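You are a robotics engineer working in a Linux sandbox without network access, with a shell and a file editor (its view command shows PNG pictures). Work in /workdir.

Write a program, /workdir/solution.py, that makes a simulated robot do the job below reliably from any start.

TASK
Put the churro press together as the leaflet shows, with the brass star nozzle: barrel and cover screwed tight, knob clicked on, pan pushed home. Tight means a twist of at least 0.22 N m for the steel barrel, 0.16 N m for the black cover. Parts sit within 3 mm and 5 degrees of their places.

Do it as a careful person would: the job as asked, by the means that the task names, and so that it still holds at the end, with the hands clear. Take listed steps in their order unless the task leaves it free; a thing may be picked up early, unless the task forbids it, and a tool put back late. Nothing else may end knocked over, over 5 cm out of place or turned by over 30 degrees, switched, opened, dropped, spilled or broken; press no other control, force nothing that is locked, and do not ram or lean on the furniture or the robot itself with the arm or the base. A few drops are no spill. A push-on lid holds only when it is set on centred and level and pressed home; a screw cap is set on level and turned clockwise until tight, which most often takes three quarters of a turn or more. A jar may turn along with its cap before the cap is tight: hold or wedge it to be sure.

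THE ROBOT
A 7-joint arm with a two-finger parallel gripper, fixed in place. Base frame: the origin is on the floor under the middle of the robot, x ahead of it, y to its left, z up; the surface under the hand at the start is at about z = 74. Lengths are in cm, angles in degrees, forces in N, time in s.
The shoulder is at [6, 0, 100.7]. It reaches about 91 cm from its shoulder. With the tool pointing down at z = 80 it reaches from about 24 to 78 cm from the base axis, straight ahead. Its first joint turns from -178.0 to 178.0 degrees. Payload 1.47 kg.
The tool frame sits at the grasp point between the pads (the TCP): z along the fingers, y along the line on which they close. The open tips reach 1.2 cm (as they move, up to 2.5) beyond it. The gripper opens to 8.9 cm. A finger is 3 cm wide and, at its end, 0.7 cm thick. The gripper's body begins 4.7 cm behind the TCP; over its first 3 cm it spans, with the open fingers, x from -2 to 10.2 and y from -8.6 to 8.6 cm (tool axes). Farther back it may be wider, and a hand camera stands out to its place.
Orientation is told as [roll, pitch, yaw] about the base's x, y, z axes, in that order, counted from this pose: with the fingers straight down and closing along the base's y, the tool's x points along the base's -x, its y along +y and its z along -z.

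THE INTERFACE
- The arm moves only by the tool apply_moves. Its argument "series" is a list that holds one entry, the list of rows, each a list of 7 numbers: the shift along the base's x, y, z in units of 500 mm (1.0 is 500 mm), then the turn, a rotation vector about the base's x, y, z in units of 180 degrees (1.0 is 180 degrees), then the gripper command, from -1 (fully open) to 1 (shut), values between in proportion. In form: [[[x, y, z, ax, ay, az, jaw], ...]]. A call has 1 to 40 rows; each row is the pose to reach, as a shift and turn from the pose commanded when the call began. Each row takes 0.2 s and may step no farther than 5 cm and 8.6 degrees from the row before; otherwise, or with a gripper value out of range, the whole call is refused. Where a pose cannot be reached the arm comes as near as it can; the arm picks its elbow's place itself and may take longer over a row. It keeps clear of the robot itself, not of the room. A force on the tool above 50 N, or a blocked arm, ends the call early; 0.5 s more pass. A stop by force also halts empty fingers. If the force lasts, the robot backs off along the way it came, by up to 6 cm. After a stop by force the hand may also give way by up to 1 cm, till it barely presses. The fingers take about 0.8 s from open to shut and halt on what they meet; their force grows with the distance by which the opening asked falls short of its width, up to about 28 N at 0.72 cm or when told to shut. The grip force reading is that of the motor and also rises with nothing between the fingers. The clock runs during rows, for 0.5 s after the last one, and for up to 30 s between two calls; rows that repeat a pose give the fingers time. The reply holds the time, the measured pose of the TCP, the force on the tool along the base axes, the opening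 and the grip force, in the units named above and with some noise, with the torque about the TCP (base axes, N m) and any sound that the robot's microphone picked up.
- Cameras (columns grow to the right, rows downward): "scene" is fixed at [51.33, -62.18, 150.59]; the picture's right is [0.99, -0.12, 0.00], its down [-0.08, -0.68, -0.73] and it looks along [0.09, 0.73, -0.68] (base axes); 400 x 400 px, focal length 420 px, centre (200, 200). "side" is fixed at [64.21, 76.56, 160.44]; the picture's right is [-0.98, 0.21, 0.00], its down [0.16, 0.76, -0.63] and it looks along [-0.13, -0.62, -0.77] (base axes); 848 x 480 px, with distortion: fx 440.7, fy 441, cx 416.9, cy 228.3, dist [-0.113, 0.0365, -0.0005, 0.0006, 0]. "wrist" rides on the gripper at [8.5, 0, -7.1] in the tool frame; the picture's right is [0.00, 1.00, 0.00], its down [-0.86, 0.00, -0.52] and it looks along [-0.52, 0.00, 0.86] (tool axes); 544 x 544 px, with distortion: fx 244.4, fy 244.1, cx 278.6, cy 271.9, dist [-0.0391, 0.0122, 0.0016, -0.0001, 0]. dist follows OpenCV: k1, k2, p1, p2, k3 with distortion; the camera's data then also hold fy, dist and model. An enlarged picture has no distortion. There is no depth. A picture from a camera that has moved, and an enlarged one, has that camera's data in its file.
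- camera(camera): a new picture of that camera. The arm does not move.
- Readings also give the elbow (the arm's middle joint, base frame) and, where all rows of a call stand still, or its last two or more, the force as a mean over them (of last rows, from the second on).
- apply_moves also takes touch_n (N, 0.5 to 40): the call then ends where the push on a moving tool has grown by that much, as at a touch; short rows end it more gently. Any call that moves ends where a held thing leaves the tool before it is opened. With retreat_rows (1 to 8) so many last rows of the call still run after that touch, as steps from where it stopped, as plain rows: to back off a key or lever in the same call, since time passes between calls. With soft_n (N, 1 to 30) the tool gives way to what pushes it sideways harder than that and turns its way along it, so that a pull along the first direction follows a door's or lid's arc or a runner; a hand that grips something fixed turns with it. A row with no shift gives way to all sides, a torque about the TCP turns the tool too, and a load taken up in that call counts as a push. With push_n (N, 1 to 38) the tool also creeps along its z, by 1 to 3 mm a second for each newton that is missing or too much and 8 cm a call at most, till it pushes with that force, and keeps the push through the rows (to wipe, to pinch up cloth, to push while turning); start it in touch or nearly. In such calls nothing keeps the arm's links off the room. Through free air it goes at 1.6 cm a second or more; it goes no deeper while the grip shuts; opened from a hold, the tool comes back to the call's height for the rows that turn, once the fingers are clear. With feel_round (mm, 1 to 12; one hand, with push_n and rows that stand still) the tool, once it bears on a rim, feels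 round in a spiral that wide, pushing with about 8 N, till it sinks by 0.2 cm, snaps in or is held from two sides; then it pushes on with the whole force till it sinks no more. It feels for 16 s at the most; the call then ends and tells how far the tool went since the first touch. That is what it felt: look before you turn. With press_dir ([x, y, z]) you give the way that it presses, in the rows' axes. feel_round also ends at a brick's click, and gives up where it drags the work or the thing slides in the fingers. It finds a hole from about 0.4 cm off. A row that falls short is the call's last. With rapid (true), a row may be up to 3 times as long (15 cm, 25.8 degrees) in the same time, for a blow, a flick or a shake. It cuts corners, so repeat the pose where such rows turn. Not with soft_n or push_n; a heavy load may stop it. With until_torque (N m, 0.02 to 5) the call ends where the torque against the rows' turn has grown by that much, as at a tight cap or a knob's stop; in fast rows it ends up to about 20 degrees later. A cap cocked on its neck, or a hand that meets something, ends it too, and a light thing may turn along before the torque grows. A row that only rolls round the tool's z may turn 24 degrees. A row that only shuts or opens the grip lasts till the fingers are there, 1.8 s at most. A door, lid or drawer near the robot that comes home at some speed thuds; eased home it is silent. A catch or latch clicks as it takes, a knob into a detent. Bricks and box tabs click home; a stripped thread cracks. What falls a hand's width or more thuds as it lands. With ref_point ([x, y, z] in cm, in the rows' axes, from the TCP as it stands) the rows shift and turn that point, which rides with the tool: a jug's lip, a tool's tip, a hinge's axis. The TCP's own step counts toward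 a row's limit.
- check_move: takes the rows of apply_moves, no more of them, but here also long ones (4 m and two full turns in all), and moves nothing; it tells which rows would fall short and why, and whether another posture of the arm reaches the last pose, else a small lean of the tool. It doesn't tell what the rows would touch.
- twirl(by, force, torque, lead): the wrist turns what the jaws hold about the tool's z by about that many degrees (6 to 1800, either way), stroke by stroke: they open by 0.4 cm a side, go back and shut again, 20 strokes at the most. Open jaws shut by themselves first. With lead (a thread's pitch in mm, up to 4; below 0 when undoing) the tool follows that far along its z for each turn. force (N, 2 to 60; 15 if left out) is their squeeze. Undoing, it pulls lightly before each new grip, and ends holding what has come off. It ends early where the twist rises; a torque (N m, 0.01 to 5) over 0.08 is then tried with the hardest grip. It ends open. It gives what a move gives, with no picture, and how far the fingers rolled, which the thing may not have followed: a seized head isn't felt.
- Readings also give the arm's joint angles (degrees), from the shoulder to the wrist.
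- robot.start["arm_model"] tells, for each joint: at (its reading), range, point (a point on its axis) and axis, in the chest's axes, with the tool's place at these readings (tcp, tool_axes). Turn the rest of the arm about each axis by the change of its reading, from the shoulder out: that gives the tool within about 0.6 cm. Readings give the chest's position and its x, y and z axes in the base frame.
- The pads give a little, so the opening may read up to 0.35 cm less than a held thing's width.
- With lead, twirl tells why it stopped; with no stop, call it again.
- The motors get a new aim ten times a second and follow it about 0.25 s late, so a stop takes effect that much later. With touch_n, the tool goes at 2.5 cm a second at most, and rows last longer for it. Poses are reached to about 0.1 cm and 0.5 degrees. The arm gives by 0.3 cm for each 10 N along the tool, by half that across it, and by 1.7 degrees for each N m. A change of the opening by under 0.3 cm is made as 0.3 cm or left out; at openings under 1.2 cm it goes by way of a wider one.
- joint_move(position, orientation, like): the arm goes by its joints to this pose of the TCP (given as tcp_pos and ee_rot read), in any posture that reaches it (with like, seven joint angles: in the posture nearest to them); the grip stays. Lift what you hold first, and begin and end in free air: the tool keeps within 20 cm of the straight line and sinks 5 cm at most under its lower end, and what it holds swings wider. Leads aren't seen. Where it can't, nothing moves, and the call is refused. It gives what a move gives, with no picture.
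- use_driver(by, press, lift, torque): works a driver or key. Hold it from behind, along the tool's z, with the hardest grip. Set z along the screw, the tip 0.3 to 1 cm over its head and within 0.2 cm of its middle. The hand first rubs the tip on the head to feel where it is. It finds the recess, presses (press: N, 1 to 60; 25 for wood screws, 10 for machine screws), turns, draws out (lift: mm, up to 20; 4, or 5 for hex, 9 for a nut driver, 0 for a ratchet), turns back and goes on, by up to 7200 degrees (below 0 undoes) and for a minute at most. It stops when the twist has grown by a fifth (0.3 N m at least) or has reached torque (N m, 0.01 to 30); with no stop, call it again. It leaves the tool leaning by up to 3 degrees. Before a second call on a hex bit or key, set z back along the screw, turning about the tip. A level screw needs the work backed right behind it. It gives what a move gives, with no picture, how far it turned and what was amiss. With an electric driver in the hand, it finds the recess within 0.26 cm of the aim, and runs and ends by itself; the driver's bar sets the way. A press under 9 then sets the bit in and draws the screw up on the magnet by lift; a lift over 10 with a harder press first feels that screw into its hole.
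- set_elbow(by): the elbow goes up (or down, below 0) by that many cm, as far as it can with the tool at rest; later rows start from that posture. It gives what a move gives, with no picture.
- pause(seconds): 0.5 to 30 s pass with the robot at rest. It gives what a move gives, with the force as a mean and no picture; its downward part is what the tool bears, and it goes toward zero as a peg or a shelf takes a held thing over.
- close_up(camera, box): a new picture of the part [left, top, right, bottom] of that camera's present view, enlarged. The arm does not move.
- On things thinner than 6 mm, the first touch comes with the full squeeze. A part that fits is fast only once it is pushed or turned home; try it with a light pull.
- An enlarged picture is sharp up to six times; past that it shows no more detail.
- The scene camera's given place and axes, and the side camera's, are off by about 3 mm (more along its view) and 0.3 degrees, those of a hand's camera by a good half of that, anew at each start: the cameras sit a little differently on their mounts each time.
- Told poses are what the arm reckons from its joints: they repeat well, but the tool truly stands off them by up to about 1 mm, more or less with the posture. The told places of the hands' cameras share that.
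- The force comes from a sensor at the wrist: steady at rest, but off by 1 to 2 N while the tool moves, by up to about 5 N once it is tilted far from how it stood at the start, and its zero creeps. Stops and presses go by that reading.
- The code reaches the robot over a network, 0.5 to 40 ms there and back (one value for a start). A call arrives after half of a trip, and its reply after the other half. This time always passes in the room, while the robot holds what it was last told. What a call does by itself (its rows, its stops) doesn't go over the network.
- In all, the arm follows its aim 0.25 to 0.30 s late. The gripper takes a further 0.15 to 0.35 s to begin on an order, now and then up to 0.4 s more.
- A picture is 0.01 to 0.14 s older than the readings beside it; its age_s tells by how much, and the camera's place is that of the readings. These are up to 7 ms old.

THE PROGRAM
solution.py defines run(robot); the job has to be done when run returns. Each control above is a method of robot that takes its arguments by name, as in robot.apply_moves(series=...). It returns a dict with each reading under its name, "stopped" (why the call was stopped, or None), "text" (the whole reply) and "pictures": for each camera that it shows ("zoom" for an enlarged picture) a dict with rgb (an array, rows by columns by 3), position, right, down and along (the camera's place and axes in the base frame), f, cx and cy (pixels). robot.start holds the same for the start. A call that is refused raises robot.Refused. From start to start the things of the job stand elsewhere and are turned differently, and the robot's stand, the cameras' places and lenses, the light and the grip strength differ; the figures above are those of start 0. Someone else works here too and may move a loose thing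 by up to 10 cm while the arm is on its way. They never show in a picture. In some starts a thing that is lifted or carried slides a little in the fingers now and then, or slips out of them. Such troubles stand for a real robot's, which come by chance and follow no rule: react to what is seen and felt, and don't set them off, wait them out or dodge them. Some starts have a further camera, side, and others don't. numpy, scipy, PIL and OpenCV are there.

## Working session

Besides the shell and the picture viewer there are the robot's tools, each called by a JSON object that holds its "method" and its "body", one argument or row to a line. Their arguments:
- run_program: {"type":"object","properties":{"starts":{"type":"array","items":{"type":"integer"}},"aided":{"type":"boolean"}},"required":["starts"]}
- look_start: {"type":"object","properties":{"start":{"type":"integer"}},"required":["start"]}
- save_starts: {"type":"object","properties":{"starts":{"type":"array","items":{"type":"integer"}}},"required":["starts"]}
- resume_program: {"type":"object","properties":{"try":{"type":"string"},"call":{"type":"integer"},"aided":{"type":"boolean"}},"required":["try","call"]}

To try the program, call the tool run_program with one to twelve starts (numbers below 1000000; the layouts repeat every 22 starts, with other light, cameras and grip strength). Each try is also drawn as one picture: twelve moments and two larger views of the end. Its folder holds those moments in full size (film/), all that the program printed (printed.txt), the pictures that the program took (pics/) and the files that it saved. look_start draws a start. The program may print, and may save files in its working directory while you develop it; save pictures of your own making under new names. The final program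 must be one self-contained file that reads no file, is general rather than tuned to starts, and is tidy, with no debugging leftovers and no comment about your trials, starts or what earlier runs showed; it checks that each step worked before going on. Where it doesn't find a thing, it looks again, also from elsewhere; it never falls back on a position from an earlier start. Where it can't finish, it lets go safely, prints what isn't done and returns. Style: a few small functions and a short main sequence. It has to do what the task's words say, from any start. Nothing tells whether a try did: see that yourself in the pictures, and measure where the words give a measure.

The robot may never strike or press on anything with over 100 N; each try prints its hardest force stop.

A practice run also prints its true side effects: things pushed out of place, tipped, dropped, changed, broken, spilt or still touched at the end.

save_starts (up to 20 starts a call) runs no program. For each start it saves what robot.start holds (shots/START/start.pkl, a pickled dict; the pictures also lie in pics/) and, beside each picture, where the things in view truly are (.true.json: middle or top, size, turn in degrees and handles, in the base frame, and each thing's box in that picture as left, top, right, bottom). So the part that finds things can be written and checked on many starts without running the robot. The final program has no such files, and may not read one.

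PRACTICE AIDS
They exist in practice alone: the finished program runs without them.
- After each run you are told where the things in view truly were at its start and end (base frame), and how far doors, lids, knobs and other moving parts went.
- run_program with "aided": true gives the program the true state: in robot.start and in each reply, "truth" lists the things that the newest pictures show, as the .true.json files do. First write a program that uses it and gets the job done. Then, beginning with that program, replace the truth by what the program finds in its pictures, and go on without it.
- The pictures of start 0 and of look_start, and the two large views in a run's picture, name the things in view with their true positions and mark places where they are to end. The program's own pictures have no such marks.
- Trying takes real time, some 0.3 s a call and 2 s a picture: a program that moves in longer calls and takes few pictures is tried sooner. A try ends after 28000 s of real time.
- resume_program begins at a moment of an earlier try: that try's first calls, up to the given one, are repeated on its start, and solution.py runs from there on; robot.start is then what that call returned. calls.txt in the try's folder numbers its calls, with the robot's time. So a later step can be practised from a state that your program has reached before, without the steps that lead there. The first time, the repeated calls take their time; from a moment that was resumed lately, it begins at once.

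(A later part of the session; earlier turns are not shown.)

```bash
cd /workdir && ls && wc -l src/*.py && cat build.sh && cat x_res.py && cat res.txt
```

```text
ba.py
build.sh
cal0.npy
cal0b.npy
core.py
dev.py
e1.py
e2.py
ed.py
fitk.py
fitp.py
kin.py
lg.sh
lib0.py
meas.py
meas2.py
meas3.py
meas4.py
mm.py
mont.py
o1.py
off.py
ortho.py
pics
r1.txt
r2.txt
res.txt
runs
shots
solution.py
src
src_v34
src_v39
src_v47
st.py
start0
t.py
t1.py
t10.py
t11.py
t12.py
t13.py
t2.py
t3.py
t4.py
t5.py
t6.py
t7.py
t8.py
t9.py
tc.py
td.py
tf.py
ti.py
tk.py
tm.py
tn2.py
tn3.py
tn4.py
tn5.py
tn6.py
tp.py
tq.py
tr.py
ts.py
tst.pkl
tst.py
tune.py
tv.py
tv2.py
tv3.py
tz.py
v
x1.py
x2.py
x_collect.py
x_drop.py
x_log.py
x_ref.py
x_res.py
x_stress.py
x_t.py
x_touch.py
  239 src/a_geometry.py
   75 src/b_things.py
  180 src/c_arm.py
  304 src/d_vision.py
  168 src/e_scene.py
  194 src/f_plan.py
  210 src/g_moves.py
  163 src/h_hands.py
  215 src/i_steps.py
 1748 total
#!/bin/bash
# build.sh [extra files]: joins the modules into solution.py
python3 - "$@" <<'PY'
import sys,glob
parts=[open(f).read().strip('\n') for f in sorted(glob.glob('/workdir/src/*.py'))]
open('/workdir/core.py','w').write('\n\n\n'.join(parts)+'\n')
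parts+=[open(f).read().strip('\n') for f in sys.argv[1:]]
open('/workdir/solution.py','w').write('\n\n\n'.join(parts)+'\n')
PY
def run(robot):
    import glob
    cfg=open('/workdir/res.txt').read().split()
    scene=restore(robot,f'/workdir/runs/{cfg[0]}/s{int(cfg[1]):03d}.pkl',int(cfg[0].split('start')[1]))
    _N[0]=int(cfg[1])+1; stop=cfg[2] if len(cfg)>2 else None
    tries = dict.fromkeys(PARTS, 0)
    while (name := next((name for name in PARTS if name not in scene.fitted), None)) and tries[name] < TRIES and name!=stop:
        attempt(scene, move, name, 6 + 2 * tries[name])
        tries[name] += 1 if scene.loose else TRIES / 3
    print('END',list(scene.fitted))
048_start46 508
```

```bash
cd /workdir && cat src/a_geometry.py src/b_things.py src/c_arm.py
```

```text
"""Assemble the churro press: nozzle, gasket, barrel, plunger, cover, palm disc, knob, pan.

Every thing is found by fitting its shape to the wrist camera's pictures. Lengths are in cm,
angles in degrees, forces in N; a pose is a 4 x 4 matrix in the robot's base frame.
"""
import copy
import itertools
from dataclasses import dataclass
from functools import cache, cached_property

import cv2
import numpy as np
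from numpy.lib.stride_tricks import sliding_window_view
from scipy.ndimage import gaussian_filter1d
from scipy.spatial.transform import Rotation

TABLE = 74.0
X, Y, UP = np.eye(3)
STILL = np.zeros(6)


class Setback(Exception):
    """A step did not work out; looking again and repeating it may help."""


# ---------------------------------------------------------------- geometry

def shift(x=0.0, y=0.0, z=0.0):
    pose = np.eye(4)
    pose[:3, 3] = x, y, z
    return pose


def turn(axis, degrees=1.0):
    pose = np.eye(4)
    pose[:3, :3] = cv2.Rodrigues(np.radians(degrees) * np.asarray(axis, float))[0]
    return pose


def inverse(pose):
    return np.linalg.inv(pose)


def carry(pose, points):
    return np.asarray(points, float) @ pose[:3, :3].T + pose[:3, 3]


def unit(vectors):
    return vectors / (np.linalg.norm(vectors, axis=-1, keepdims=True) + 1e-12)


def turn_between(start, end):
    """Rotation vector, in degrees, that takes one pose's axes to the other's."""
    return Rotation.from_matrix(end[:3, :3] @ start[:3, :3].T).as_rotvec(degrees=True)


def distance(a, b):
    return np.linalg.norm(a[:3, 3] - b[:3, 3])


def tilt(pose):
    return np.degrees(np.arccos(np.clip(pose[2, 2], -1, 1)))


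def heading(vector):
    return np.degrees(np.arctan2(vector[1], vector[0]))


def about(point, motion):
    return shift(*point) @ motion @ shift(*-np.asarray(point))


def best(guesses):
    """The one with the highest score of some (score, pose)."""
    return max(guesses, key=lambda guess: guess[0], default=(0.0, None))


def foremost(guesses, count):
    """The poses of the best few of some (score, pose)."""
    return [pose for _, pose in sorted(guesses, key=lambda guess: -guess[0])[:count]]


def box(x, y, z):
    """A block, as (middle, half sizes, radius of rounding), from its three ranges."""
    low, high = np.sort([x, y, z], axis=1).T
    return [*(low + high) / 2, *(high - low) / 2, 0.0]


def drum(radius, low, high, core=(0.0, 0.0)):
    return [0.0, 0.0, (low + high) / 2, *core, (high - low) / 2, radius]


def skin(blocks, spacing):
    """Points spread over the surface of some blocks."""
    points = []
    for block in np.array(blocks):
        half = block[3:6] + [block[6], block[6], 0]
        axes = [np.linspace(-h, h, 2 + int(2 * h / spacing)) for h in half]
        grid = np.stack(np.meshgrid(*axes), -1).reshape(-1, 3)
        grid = grid[(np.abs(grid) > half - 1e-6).any(1)]
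        core = np.clip(grid[:, :2], -block[3:5], block[3:5])
        out = grid[:, :2] - core
        grid[:, :2] = core + unit(out) * np.minimum(np.hypot(*out.T), block[6])[:, None]
        points.append(grid + block[:3])
    return np.vstack(points)


class Solids:
    """Blocks placed in the room, to keep clear of and to tell what they hide."""

    def __init__(self, placed):
        poses = np.array([pose for pose, blocks in placed for _ in blocks])
        self.blocks = np.vstack([blocks for _, blocks in placed])
        self.axes = poses[:, :3, :3]
        self.middles = poses[:, :3, 3] + np.einsum("bij,bj->bi", self.axes, self.blocks[:, :3])

    def distances(self, points, which=slice(None)):
        local = np.abs((points[None] - self.middles[which, None]) @ self.axes[which])
        x, y, z = np.moveaxis(local - self.blocks[which, None, 3:6], -1, 0)
        side = np.hypot(np.maximum(x, 0), np.maximum(y, 0)) + np.minimum(np.maximum(x, y), 0)
        side -= self.blocks[which, 6:]
        return np.hypot(np.maximum(side, 0), np.maximum(z, 0)) + np.minimum(np.maximum(side, z), 0)

    def distance(self, points):
        return self.distances(points).min(0)

    def room(self, points, enough=4.0):
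        """The least distance to any of some points, as far as it is not more than enough."""
        middle = points.mean(0, keepdims=True)
        near = self.distances(middle)[:, 0] < np.linalg.norm(points - middle, axis=1).max() + enough
        return self.distances(points, near).min(initial=enough)

    def hide(self, points, eye):
        length = np.linalg.norm(eye - points, axis=1)
        way = (eye - points) / length[:, None]
        gone = np.full(len(points), 0.3)
        hidden = np.zeros(len(points), bool)
        for _ in range(30):
            live = np.flatnonzero(~hidden & (gone < length - 2.5))
            if not len(live):
                break
            free = self.distance(points[live] + gone[live, None] * way[live])
            hidden[live] = free < -0.02
            gone[live] += np.maximum(free, 0.25)
        return hidden


class Shape:
    """An outline (radius, height) swept round an upright axis, or round a core rectangle.

    The blocks are a coarser form of it, the leans are the ways in which it can lie on a level surface.
    Where creases are listed, just those corners of the outline are looked for; grooves show only from close by.
    The clarity is the share of its edges that a good picture shows.
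    """

    CELL = 0.02

    def __init__(self, outline, blocks, tone, leans=(0,), core=(0.0, 0.0), creases=(), grooves=(), clarity=0.92):
        self.outline, self.core, self.creases = np.array(outline, float), np.array(core), creases
        self.blocks, self.tone, self.leans, self.clarity = blocks, tone, leans, clarity
        self.round, self.two_faced = not any(core), max(leans) == 90
        self.radius, self.height = self.outline.max(0)
        self.middle = np.array([0, 0, self.height / 2])
        self.span = np.hypot(np.linalg.norm(core) + self.radius, self.height / 2)
        self.spacing = min(self.span / 12, 0.4)
        self.skin = skin(blocks, 0.9)
        self.sides = np.roll(self.outline, -1, axis=0) - self.outline
        self.corners = [(*self.ring(*self.outline[i], self.spacing), unit(self.sides[i - 1]), unit(self.sides[i]))
                        for i in creases or np.flatnonzero(self.outline[:, 0])]
        self.grooves = [self.ring(*groove, self.spacing / 2) for groove in grooves]
        self.faces = np.vstack([self.ring(*corner + step * side, 3 * self.spacing)[0]
                                for corner, side in zip(self.outline, self.sides)
                                for step in self.steps(side, 3 * self.spacing)])
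        self.surface = np.vstack([self.faces, *(corner[0] for corner in self.corners)])
        section = np.zeros((int(self.height / self.CELL) + 6, int(self.radius / self.CELL) + 4), np.uint8)
        cv2.fillPoly(section, [np.int32(self.outline / self.CELL + [0.5, 2.5])], 1)
        self.section = cv2.erode(section, np.ones((3, 3), np.uint8)) > 0

    @staticmethod
    def steps(side, spacing):
        count = 1 + int(np.hypot(*side) / spacing)
        return (np.arange(count)[:, None] + 0.5) / count

    def ring(self, radius, height, spacing):
        """Points and directions along the level ring through a point of the outline."""
        angles = np.linspace(0, 2 * np.pi, 4 * (1 + int(1.57 * radius / spacing)), endpoint=False) + 0.01
        out = np.c_[np.cos(angles), np.sin(angles)]
        flat, along = [radius * out + np.sign(out) * self.core], [out[:, ::-1] * [-1, 1]]
        for axis, sign in itertools.product((0, 1), (-1, 1)):
            run = np.arange(-self.core[axis], self.core[axis], spacing)
            side = np.c_[run, np.full(len(run), sign * (self.core[1 - axis] + radius))]
            flat.append(side[:, ::1 - 2 * axis])
            along.append(np.tile(np.eye(2)[axis], (len(run), 1)))
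        flat, along = np.vstack(flat), np.vstack(along)
        return np.c_[flat, np.full(len(flat), height)], np.c_[along, np.zeros(len(flat))]

    def rims(self, eye):
        """Points and directions round the outline's corners; a blunt corner shows only against what lies behind it."""
        for points, along, before, after in self.corners:
            if before @ after > 0.56 and not self.creases:
                out = along[:, [1, 0, 2]] * [1, -1, 0]
                first, second = (((dz * out - dr * UP) * (eye - points)).sum(1) > 0 for dr, dz in (before, after))
                points, along = points[first != second], along[first != second]
            yield points, along

    def flanks(self, eye):
        """Points and directions along the lines where a round surface turns away from the eye."""
        for (r, z), (dr, dz) in zip(self.outline, self.sides):
            cosine = (r + dr * (eye[2] - z) / dz) / (np.hypot(*eye[:2]) + 1e-9) if dz > 0 else 2
            if self.round and abs(cosine) < 1:
                steps = self.steps((dr, dz), self.spacing)
                for angle in np.arctan2(eye[1], eye[0]) + np.arccos(cosine) * np.array([-1, 1]):
                    out = np.array([np.cos(angle), np.sin(angle), 0])
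                    along = dr * out + dz * UP
                    yield r * out + z * UP + steps * along, np.tile(unit(along), (len(steps), 1))

    def shows(self, points, eye):
        """Which points of the surface the shape itself does not hide from the eye."""
        rays = points[:, None] + np.linspace(0.35, (2 * self.span) ** 0.5, 56)[:, None] ** 2 * unit(eye - points)[:, None]
        radii = np.hypot(*(np.maximum(np.abs(rays[..., i]) - self.core[i], 0) for i in (0, 1)))
        rows = np.clip(np.int32(rays[..., 2] / self.CELL + 2.5), 0, self.section.shape[0] - 1)
        columns = np.minimum(np.int32(radii / self.CELL + 0.5), self.section.shape[1] - 1)
        return ~self.section[rows, columns].any(1)

    def edges(self, eye, close):
        """The edges that an eye, given in the shape's own frame, can see."""
        points, along = (np.vstack(part) for part in zip(*self.rims(eye), *self.flanks(eye), *(self.grooves if close else ())))
        seen = self.shows(points, eye)
        return points[seen], along[seen]

    def lowest(self, pose):
        radii, heights = self.outline.T
        x, y, z = pose[2, :3]
        return pose[2, 3] + (heights * z - radii * np.hypot(x, y)).min() - self.core @ np.abs([x, y])

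    def resting(self, x, y, level, lean=0.0, yaw=0.0):
        """The pose with the middle over (x, y) and the lowest point on the given level."""
        pose = turn(UP, yaw) @ turn(Y, lean) @ shift(*-self.middle)
        return shift(x, y, level - self.lowest(pose)) @ pose
# ---------------------------------------------------------------- the things

# Tones: middle and spread of log(red / green), log(blue / green), log(brightness), all against the table's.
BRASS = (0.4, -1.2, -0.4), (0.3, 0.5, 2.0)
WOOD = (0.4, -0.58, -0.1), (0.13, 0.2, 0.7)
ORANGE = (0.85, -0.56, -0.4), (0.45, 0.32, 1.1)
RED = (1.1, -0.15, -0.5), (0.55, 0.25, 1.0)
BLACK = (0.13, -0.08, -1.3), (0.25, 0.25, 0.7)
GREY = (0.15, -0.12, 0.0), (0.12, 0.13, 1.2)
PAPER = (0.21, -0.2, 0.0), (0.09, 0.1, 0.7)
BARE = (0.0, 0.0, 0.0), (0.12, 0.1, 0.6)

SHAPES = {
    "nozzle": Shape([(0, 0), (0.85, 0), (1.25, 2.24), (2.145, 2.22), (2.147, 3.18), (1.252, 3.2), (0, 1.2)],
                    [drum(1.1, 0, 2.2), drum(2.15, 2.2, 3.2)], BRASS, (0, 59, 180), clarity=0.85),
    "gasket": Shape([(2.205, 0.01), (2.597, 0.02), (2.595, 0.98), (2.202, 1.0)], [drum(2.6, 0, 1)], ORANGE, (0, 90)),
    "barrel": Shape([(2.7, 0), (2.97, 0.03), (2.95, 2.55), (2.5, 2.56), (2.5, 9.47), (2.15, 9.5), (2.15, 2.2), (2.7, 2.2)],
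                    [drum(3.0, 0, 2.6), drum(2.5, 2.6, 9.5)], GREY, (0, 94, 180), clarity=0.8),
    "plunger": Shape([(0, 0), (1.8, 0), (2.1, 0.3), (2.1, 1.6), (0.7, 1.6), (0.7, 10.37), (0.4, 10.45), (0.4, 13.0), (0, 13.1)],
                     [drum(2.1, 0, 1.6), drum(0.7, 1.6, 10.4), drum(0.4, 10.4, 13.1)], GREY, (0, 98.5)),
    "cover": Shape([(2.55, 0), (2.89, 0.06), (2.89, 1.67), (0.76, 1.7), (0.76, 1.1), (2.55, 1.1)],
                   [drum(2.9, 0, 1.7)], BLACK, (0, 90, 180)),
    "disc": Shape([(0.45, 0), (2.7, 0.07), (2.7, 1.36), (0.45, 1.4)], [drum(2.7, 0, 1.4)], WOOD, (0, 90)),
    "knob": Shape([(0, 1.2), (0.42, 1.2), (0.42, 0), (1.093, 0.07), (1.093, 1.65), (0.72, 2.09), (0, 2.2)],
                  [drum(1.1, 0, 2.2)], RED, (0, 90, 180), grooves=[(1.093, 1.18)]),
    "pan": Shape([(0, 0), (0.61, 0.05), (0.71, 1.75), (0.6, 1.78), (0.37, 0.16), (0, 0.15)],
                 [drum(0.7, 0, 1.8, (4.56, 2.0))], GREY, (0, 180), (4.56, 1.95), clarity=0.72),
    "nozzle block": Shape([(0, 0), (0.1, 0.02), (0.1, 2.58), (0, 2.6)], [drum(0.1, 0, 3.7, (6.9, 2.7))], WOOD, (0,), (6.9, 2.7)),
}

# The stand's frame: on the table under the boss, with x the way in which the pan goes in.
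PLATE_TOP, PLATE_MIDDLE, BOSS_TOP = 0.6, -4.1, 7.39
PLATE = Shape([(0, 0), (0.1, 0.02), (0.1, 0.55), (0, PLATE_TOP)], [drum(0.1, 0, PLATE_TOP, (8.9, 6.9))], RED, (0,), (8.9, 6.9))
BOSS = Shape([(1.32, 0), (2.6, 0.05), (2.58, 1.08), (1.32, 1.1)], [drum(2.65, 0, 1.1)], GREY)
BORE = Shape([(1.327, 0), (2.0, 0), (1.327, 0.001)], [drum(1.6, 0, 0.001)], GREY, creases=(2,))
MOUTH = Shape([(2.15, 0), (2.4, 0), (2.15, 0.001)], [drum(2.3, 0, 0.001)], GREY, creases=(2,))
PIN = Shape([(0, 0.5), (0.7, 0.5), (0.7, 0.9), (0.6, 1.0), (0.4, 1.0), (0.4, 3.6), (0.275, 3.7), (0, 3.7)],
            [drum(0.7, 0.5, 1.0), drum(0.4, 1.0, 3.7)], GREY, creases=(2, 3, 5, 6))
STAND = [box((-3.3, 3.3), (-5, 5), (5.4, 6.2)), drum(2.65, 6.2, BOSS_TOP), box((3.2, 3.7), (-2.9, 2.9), (0, 2.2)),
         *[box((-1.8, 1.8), (3.8 * side, 5 * side), (0, 5.4)) for side in (-1, 1)],
         *[box((-3, 3), (2.83 * side, 3.3 * side), (0, 1.2)) for side in (-1, 1)]]

LEAFLET_WIDTH, LEAFLET_LEAN = 42, 28
LEAFLET = [box((0, 10), (-22, 22), (0, 31))]
FURNITURE = [(shift(z=TABLE), [box((-200, 200), (-200, 200), (-50, 0))])]


@dataclass(frozen=True)
class Part:
    width: float  # between the pads
    grips: tuple  # points by which it may be taken
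    mate: tuple  # what it is lined up with: name, shape and height over that thing's foot
    entry: float  # height of its foot over the table where it meets the press
    seat: float  # the same once it is set on
    home: float  # the same once it is pressed or screwed down
    twist: float = 0.0  # N m with which it is screwed down
    leans: range = range(-170, 181, 10)  # of the tool against the part's axis
    rolls: tuple = (0,)  # by which the tool may be askew to it
    tumbles: tuple = ()  # leans in which it is let go just over the table when it has to be turned over


PARTS = {
    "nozzle": Part(4.3, ((0, 0, 2.8), (0, 0, 2.4)), ("stand", BORE, BOSS_TOP), BOSS_TOP, 5.19, 5.19, tumbles=(80,)),
    "gasket": Part(0.97, ((0, 2.1, 0.75), (0, -2.1, 0.75)), ("nozzle", SHAPES["nozzle"], 0), 8.4, 8.05, BOSS_TOP,
                   leans=(0,), rolls=(0, -8, 8)),
    "barrel": Part(5.0, ((0, 0, 7.3), (0, 0, 6.3)), ("gasket", SHAPES["gasket"], 0), 8.4, 6.9, 6.35, twist=0.3),
    "plunger": Part(1.4, ((0, 0, 9.4), (0, 0, 5.0)), ("barrel", MOUTH, 9.5), 15.85, 8.4, 8.4),
    "cover": Part(5.8, ((0, 0, 1.1), (0, 0, 0.6)), ("barrel", MOUTH, 9.5), 21.5, 15.35, 14.75, twist=0.22),
    "disc": Part(5.4, ((0, 0, 0.85),), ("plunger", PIN, 9.4), 21.5, 18.9, 18.9),
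    "knob": Part(2.2, ((0, 0, 0.85),), ("plunger", PIN, 9.4), 21.5, 20.45, 20.35, tumbles=(0, 95)),
    "pan": Part(5.4, tuple((x, 0, z) for z in (1.1, 0.6) for x in (-3.2, 3.2, 0)), (), *[PLATE_TOP] * 3,
                rolls=(0, -8, 8), tumbles=(70,)),
}
PAN_HOME, PAN_RUN = -2.0, 7.2
THREAD_PITCH = 0.2
# ---------------------------------------------------------------- the arm

FULL_GAP = 8.88
PAD = 1.55
FINGERS_DOWN = turn(Y, 180)
CAMERA = np.array([8.5, 0.0, -7.1])
CAMERA_LEAN = 31.3


def tip_reach(gap):
    """How far the finger tips stand beyond the TCP at an opening."""
    return np.sqrt(5.5 ** 2 - (gap / 2 - 0.9) ** 2) - 2.97


def finger_blocks(gap):
    tip, blocks = tip_reach(gap), []
    elbow = np.interp(gap, [0, 5.3, FULL_GAP], [5.3, 7.5, 8.7])
    for side in (-1, 1):
        blocks += [box((-PAD, PAD), (side * gap / 2, side * (gap / 2 + 0.7)), (tip - 4.1, tip)),
                   box((-0.9, 0.9), (side * (gap / 2 + 0.7), side * (gap / 2 + 1.4)), (tip - 5.5, tip - 0.9)),
                   box((-0.9, 0.9), (side * (gap / 2 + 1.4), side * (gap / 2 + 3.0)), (-7.0, tip - 4.4)),
                   box((-0.8, 0.8), (side * (gap / 2 + 3.0), side * elbow), (-8.5, tip - 5.9))]
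    return blocks


PALM = [box((-2.3, 2.3), (-5.2, 5.2), (-8.0, -4.7)), box((-3.7, 3.7), (-5.2, 5.2), (-18.0, -8.0)),
        box((-5.7, -3.2), (-1.8, 1.8), (-12.2, -8.2))]
CAMERA_BODY = [box((8.0, 11.3), (-1.3, 1.3), (-10.4, -6.8)), box((3.7, 8.0), (-0.5, 0.5), (-13.0, -9.0))]
HAND_SKIN = np.vstack([skin(PALM + CAMERA_BODY, 1.1), (0, 0, -4.7)])


@cache
def finger_skin(gap):
    return skin(finger_blocks(gap), 0.8)


def tool_axes(yaw, lean=0.0):
    """Fingers down, the camera out along the yaw, and the finger tips swung that way by the lean."""
    return turn(UP, yaw + 180) @ turn(Y, lean) @ FINGERS_DOWN


class Kinematics:
    """Postures of the arm with the elbow up, and the room that its links take."""

    def __init__(self, start):
        model, chest = start["arm_model"], np.array(start["chest position"])
        self.zero = np.array(model["at"])
        self.limits = (np.array(model["range"]) + [4, -4]).T
        self.points, self.axes = np.array(model["point"]) + chest, unit(np.array(model["axis"]))
        self.tool = shift(*(model["tcp"] + chest))
        self.tool[:3, :3] = Rotation.from_matrix(np.transpose(model["tool_axes"])).as_matrix()
        self.shoulder, _, _, elbow, _, wrist, flange = self.points
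        self.length = np.linalg.norm(elbow - self.shoulder) + np.linalg.norm(wrist - elbow)
        x, y, self.wrist_back = carry(inverse(self.tool), wrist)
        self.wrist_aside = np.hypot(x, y)

    def forward(self, joints):
        rotation, origin, points, axes = np.eye(3), np.zeros(3), [], []
        for angle, point, axis in zip(np.radians(joints - self.zero), self.points, self.axes):
            points.append(rotation @ point + origin)
            axes.append(rotation @ axis)
            rotation = rotation @ cv2.Rodrigues(angle * axis)[0]
            origin = points[-1] - rotation @ point
        moved = shift(*origin)
        moved[:3, :3] = rotation
        return moved @ self.tool, np.array(points), np.array(axes)

    def slack(self, pose):
        """How much reach is left at a pose of the tool, or at each of many."""
        x, y, z = np.einsum("...ij,...i->j...", pose[..., :3, :3], self.shoulder - pose[..., :3, 3])
        return self.length - np.hypot(np.hypot(x, y) - self.wrist_aside, z - self.wrist_back)

    def solve(self, pose, joints=None):
        if self.slack(pose) < 0.25:
            return None
        if joints is None:
            bearing = heading(carry(pose, self.wrist_back * UP) - self.shoulder)
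            camera_side = heading(np.cross(pose[:3, 1], -UP))
            joints = np.array([bearing, 30, 0, 95, 0, 55, (bearing - camera_side + 180) % 360 - 180])
        for _ in range(30):
            at, points, axes = self.forward(joints)
            error = np.r_[pose[:3, 3] - at[:3, 3], 20 * np.radians(turn_between(at, pose))]
            if np.linalg.norm(error) < 0.03:
                return joints
            jacobian = np.vstack([np.cross(axes, at[:3, 3] - points).T, 20 * axes.T]) * [1, 1, 0.3, 1, 1, 1, 1]
            step = jacobian.T @ np.linalg.solve(jacobian @ jacobian.T + 0.3 * np.eye(6), error)
            step = np.degrees(step) * [1, 1, 0.3, 1, 1, 1, 1]
            joints = np.clip(joints + step / max(1, np.abs(step).max() / 25), *self.limits)
        return None

    def links(self, joints):
        """The tool's pose, and balls that cover the wrist and the forearm."""
        pose, points, axes = self.forward(joints)
        wrist, ahead, aside = points[5], axes[4], axes[5]
        offsets = [(0, 0), (0, -4), (-6, -5), (-12, -3), (-18, 0), (-25, 0)]
        balls = [wrist + a * ahead + b * aside for a, b in offsets]
        return pose, np.vstack([balls, points[3], carry(pose, [[0, 0, -20], [0, 0, -25]])])


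class Arm:
    """The robot's controls, in terms of poses."""

    def __init__(self, robot):
        self.robot, self.reading = robot, robot.start
        self.kinematics = Kinematics(robot.start)
        self.jaw, self.clicked = -1.0, False
        picture = robot.start["pictures"]["wrist"]
        self.lens = View.of(picture, np.eye(4))
        self.picture_size = len(picture["rgb"])
        self.first_pose, self.distortion = self.pose, picture["dist"][:2]

    @property
    def pose(self):
        pose = shift(*self.reading["tcp_pos"])
        pose[:3, :3] = Rotation.from_euler("xyz", self.reading["ee_rot"], degrees=True).as_matrix()
        return pose @ FINGERS_DOWN

    @property
    def gap(self):
        return self.reading["finger_gap"]

    @property
    def joints(self):
        return np.array(self.reading["joint angles"])

    def wrist_pixels(self, points):
        """Where points fall in the wrist camera's plain, distorted picture."""
        flat = self.lens.project(carry(self.first_pose @ inverse(self.pose), points)) - self.lens.centre
        square = np.minimum(np.square(flat / self.lens.focal).sum(1, keepdims=True), 2)
        return self.lens.centre + flat * (1 + self.distortion[0] * square + self.distortion[1] * square ** 2)

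    def ask(self, control, **arguments):
        try:
            return getattr(self.robot, control)(**arguments)
        except self.robot.Refused as refusal:
            raise Setback(f"{control} was refused: {refusal}") from None

    def call(self, control, **arguments):
        self.reading = self.ask(control, **arguments)
        self.clicked |= any(sound in self.reading["text"] for sound in ("snap", "click"))
        return self.reading

    def rows(self, steps, **options):
        """Run rows of (shift, turn); tells whether the call ran to its end."""
        rows = [[*(np.array(s[:3]) / 50).tolist(), *(np.array(s[3:]) / 180).tolist(), self.jaw] for s in steps]
        return not self.call("apply_moves", series=[rows], **options)["stopped"]

    def slide(self, goal, pace=2.0, **options):
        """Go straight to a pose, by so many cm a row; tells whether nothing stopped the arm."""
        way = np.r_[goal[:3, 3] - self.pose[:3, 3], turn_between(self.pose, goal)]
        count = int(min(38, 1 + max(np.linalg.norm(way[:3]) / pace, np.linalg.norm(way[3:]) / 6)))
        return self.rows([way * min(1, i / count) for i in range(1, count + 2)], **options)

    def swing(self, joints, least=1):
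        """Go to a posture by the joints, through free air, in stages short enough to be foreseen."""
        stages = least + int((np.abs(joints - self.joints) / [70, 30, 40, 30, 40, 40, 120]).max())
        for stage in np.linspace(self.joints, joints, stages + 1)[1:]:
            pose = self.kinematics.forward(stage)[0] @ inverse(FINGERS_DOWN)
            angles = Rotation.from_matrix(pose[:3, :3]).as_euler("xyz", degrees=True)
            try:
                self.call("joint_move", position=pose[:3, 3].tolist(), orientation=angles.tolist(), like=stage.tolist())
            except Setback:
                if least > 1:
                    raise
                self.swing(stage, 3)
            if self.reading["stopped"]:
                raise Setback(f"the arm was stopped on its way: {self.reading['stopped']}")

    def follow(self, postures):
        """Go through some postures, and let the arm come to rest."""
        for joints in postures:
            self.swing(joints)
        self.call("pause", seconds=1.0)

    def grip(self, gap):
        self.jaw = float(np.clip(1 - 2 * gap / FULL_GAP, -1, 1))
        self.rows([STILL] * 3)

    def push_down(self, force, rows, **options):
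        self.rows([STILL] * rows, push_n=force, press_dir=[0, 0, -1], **options)
```

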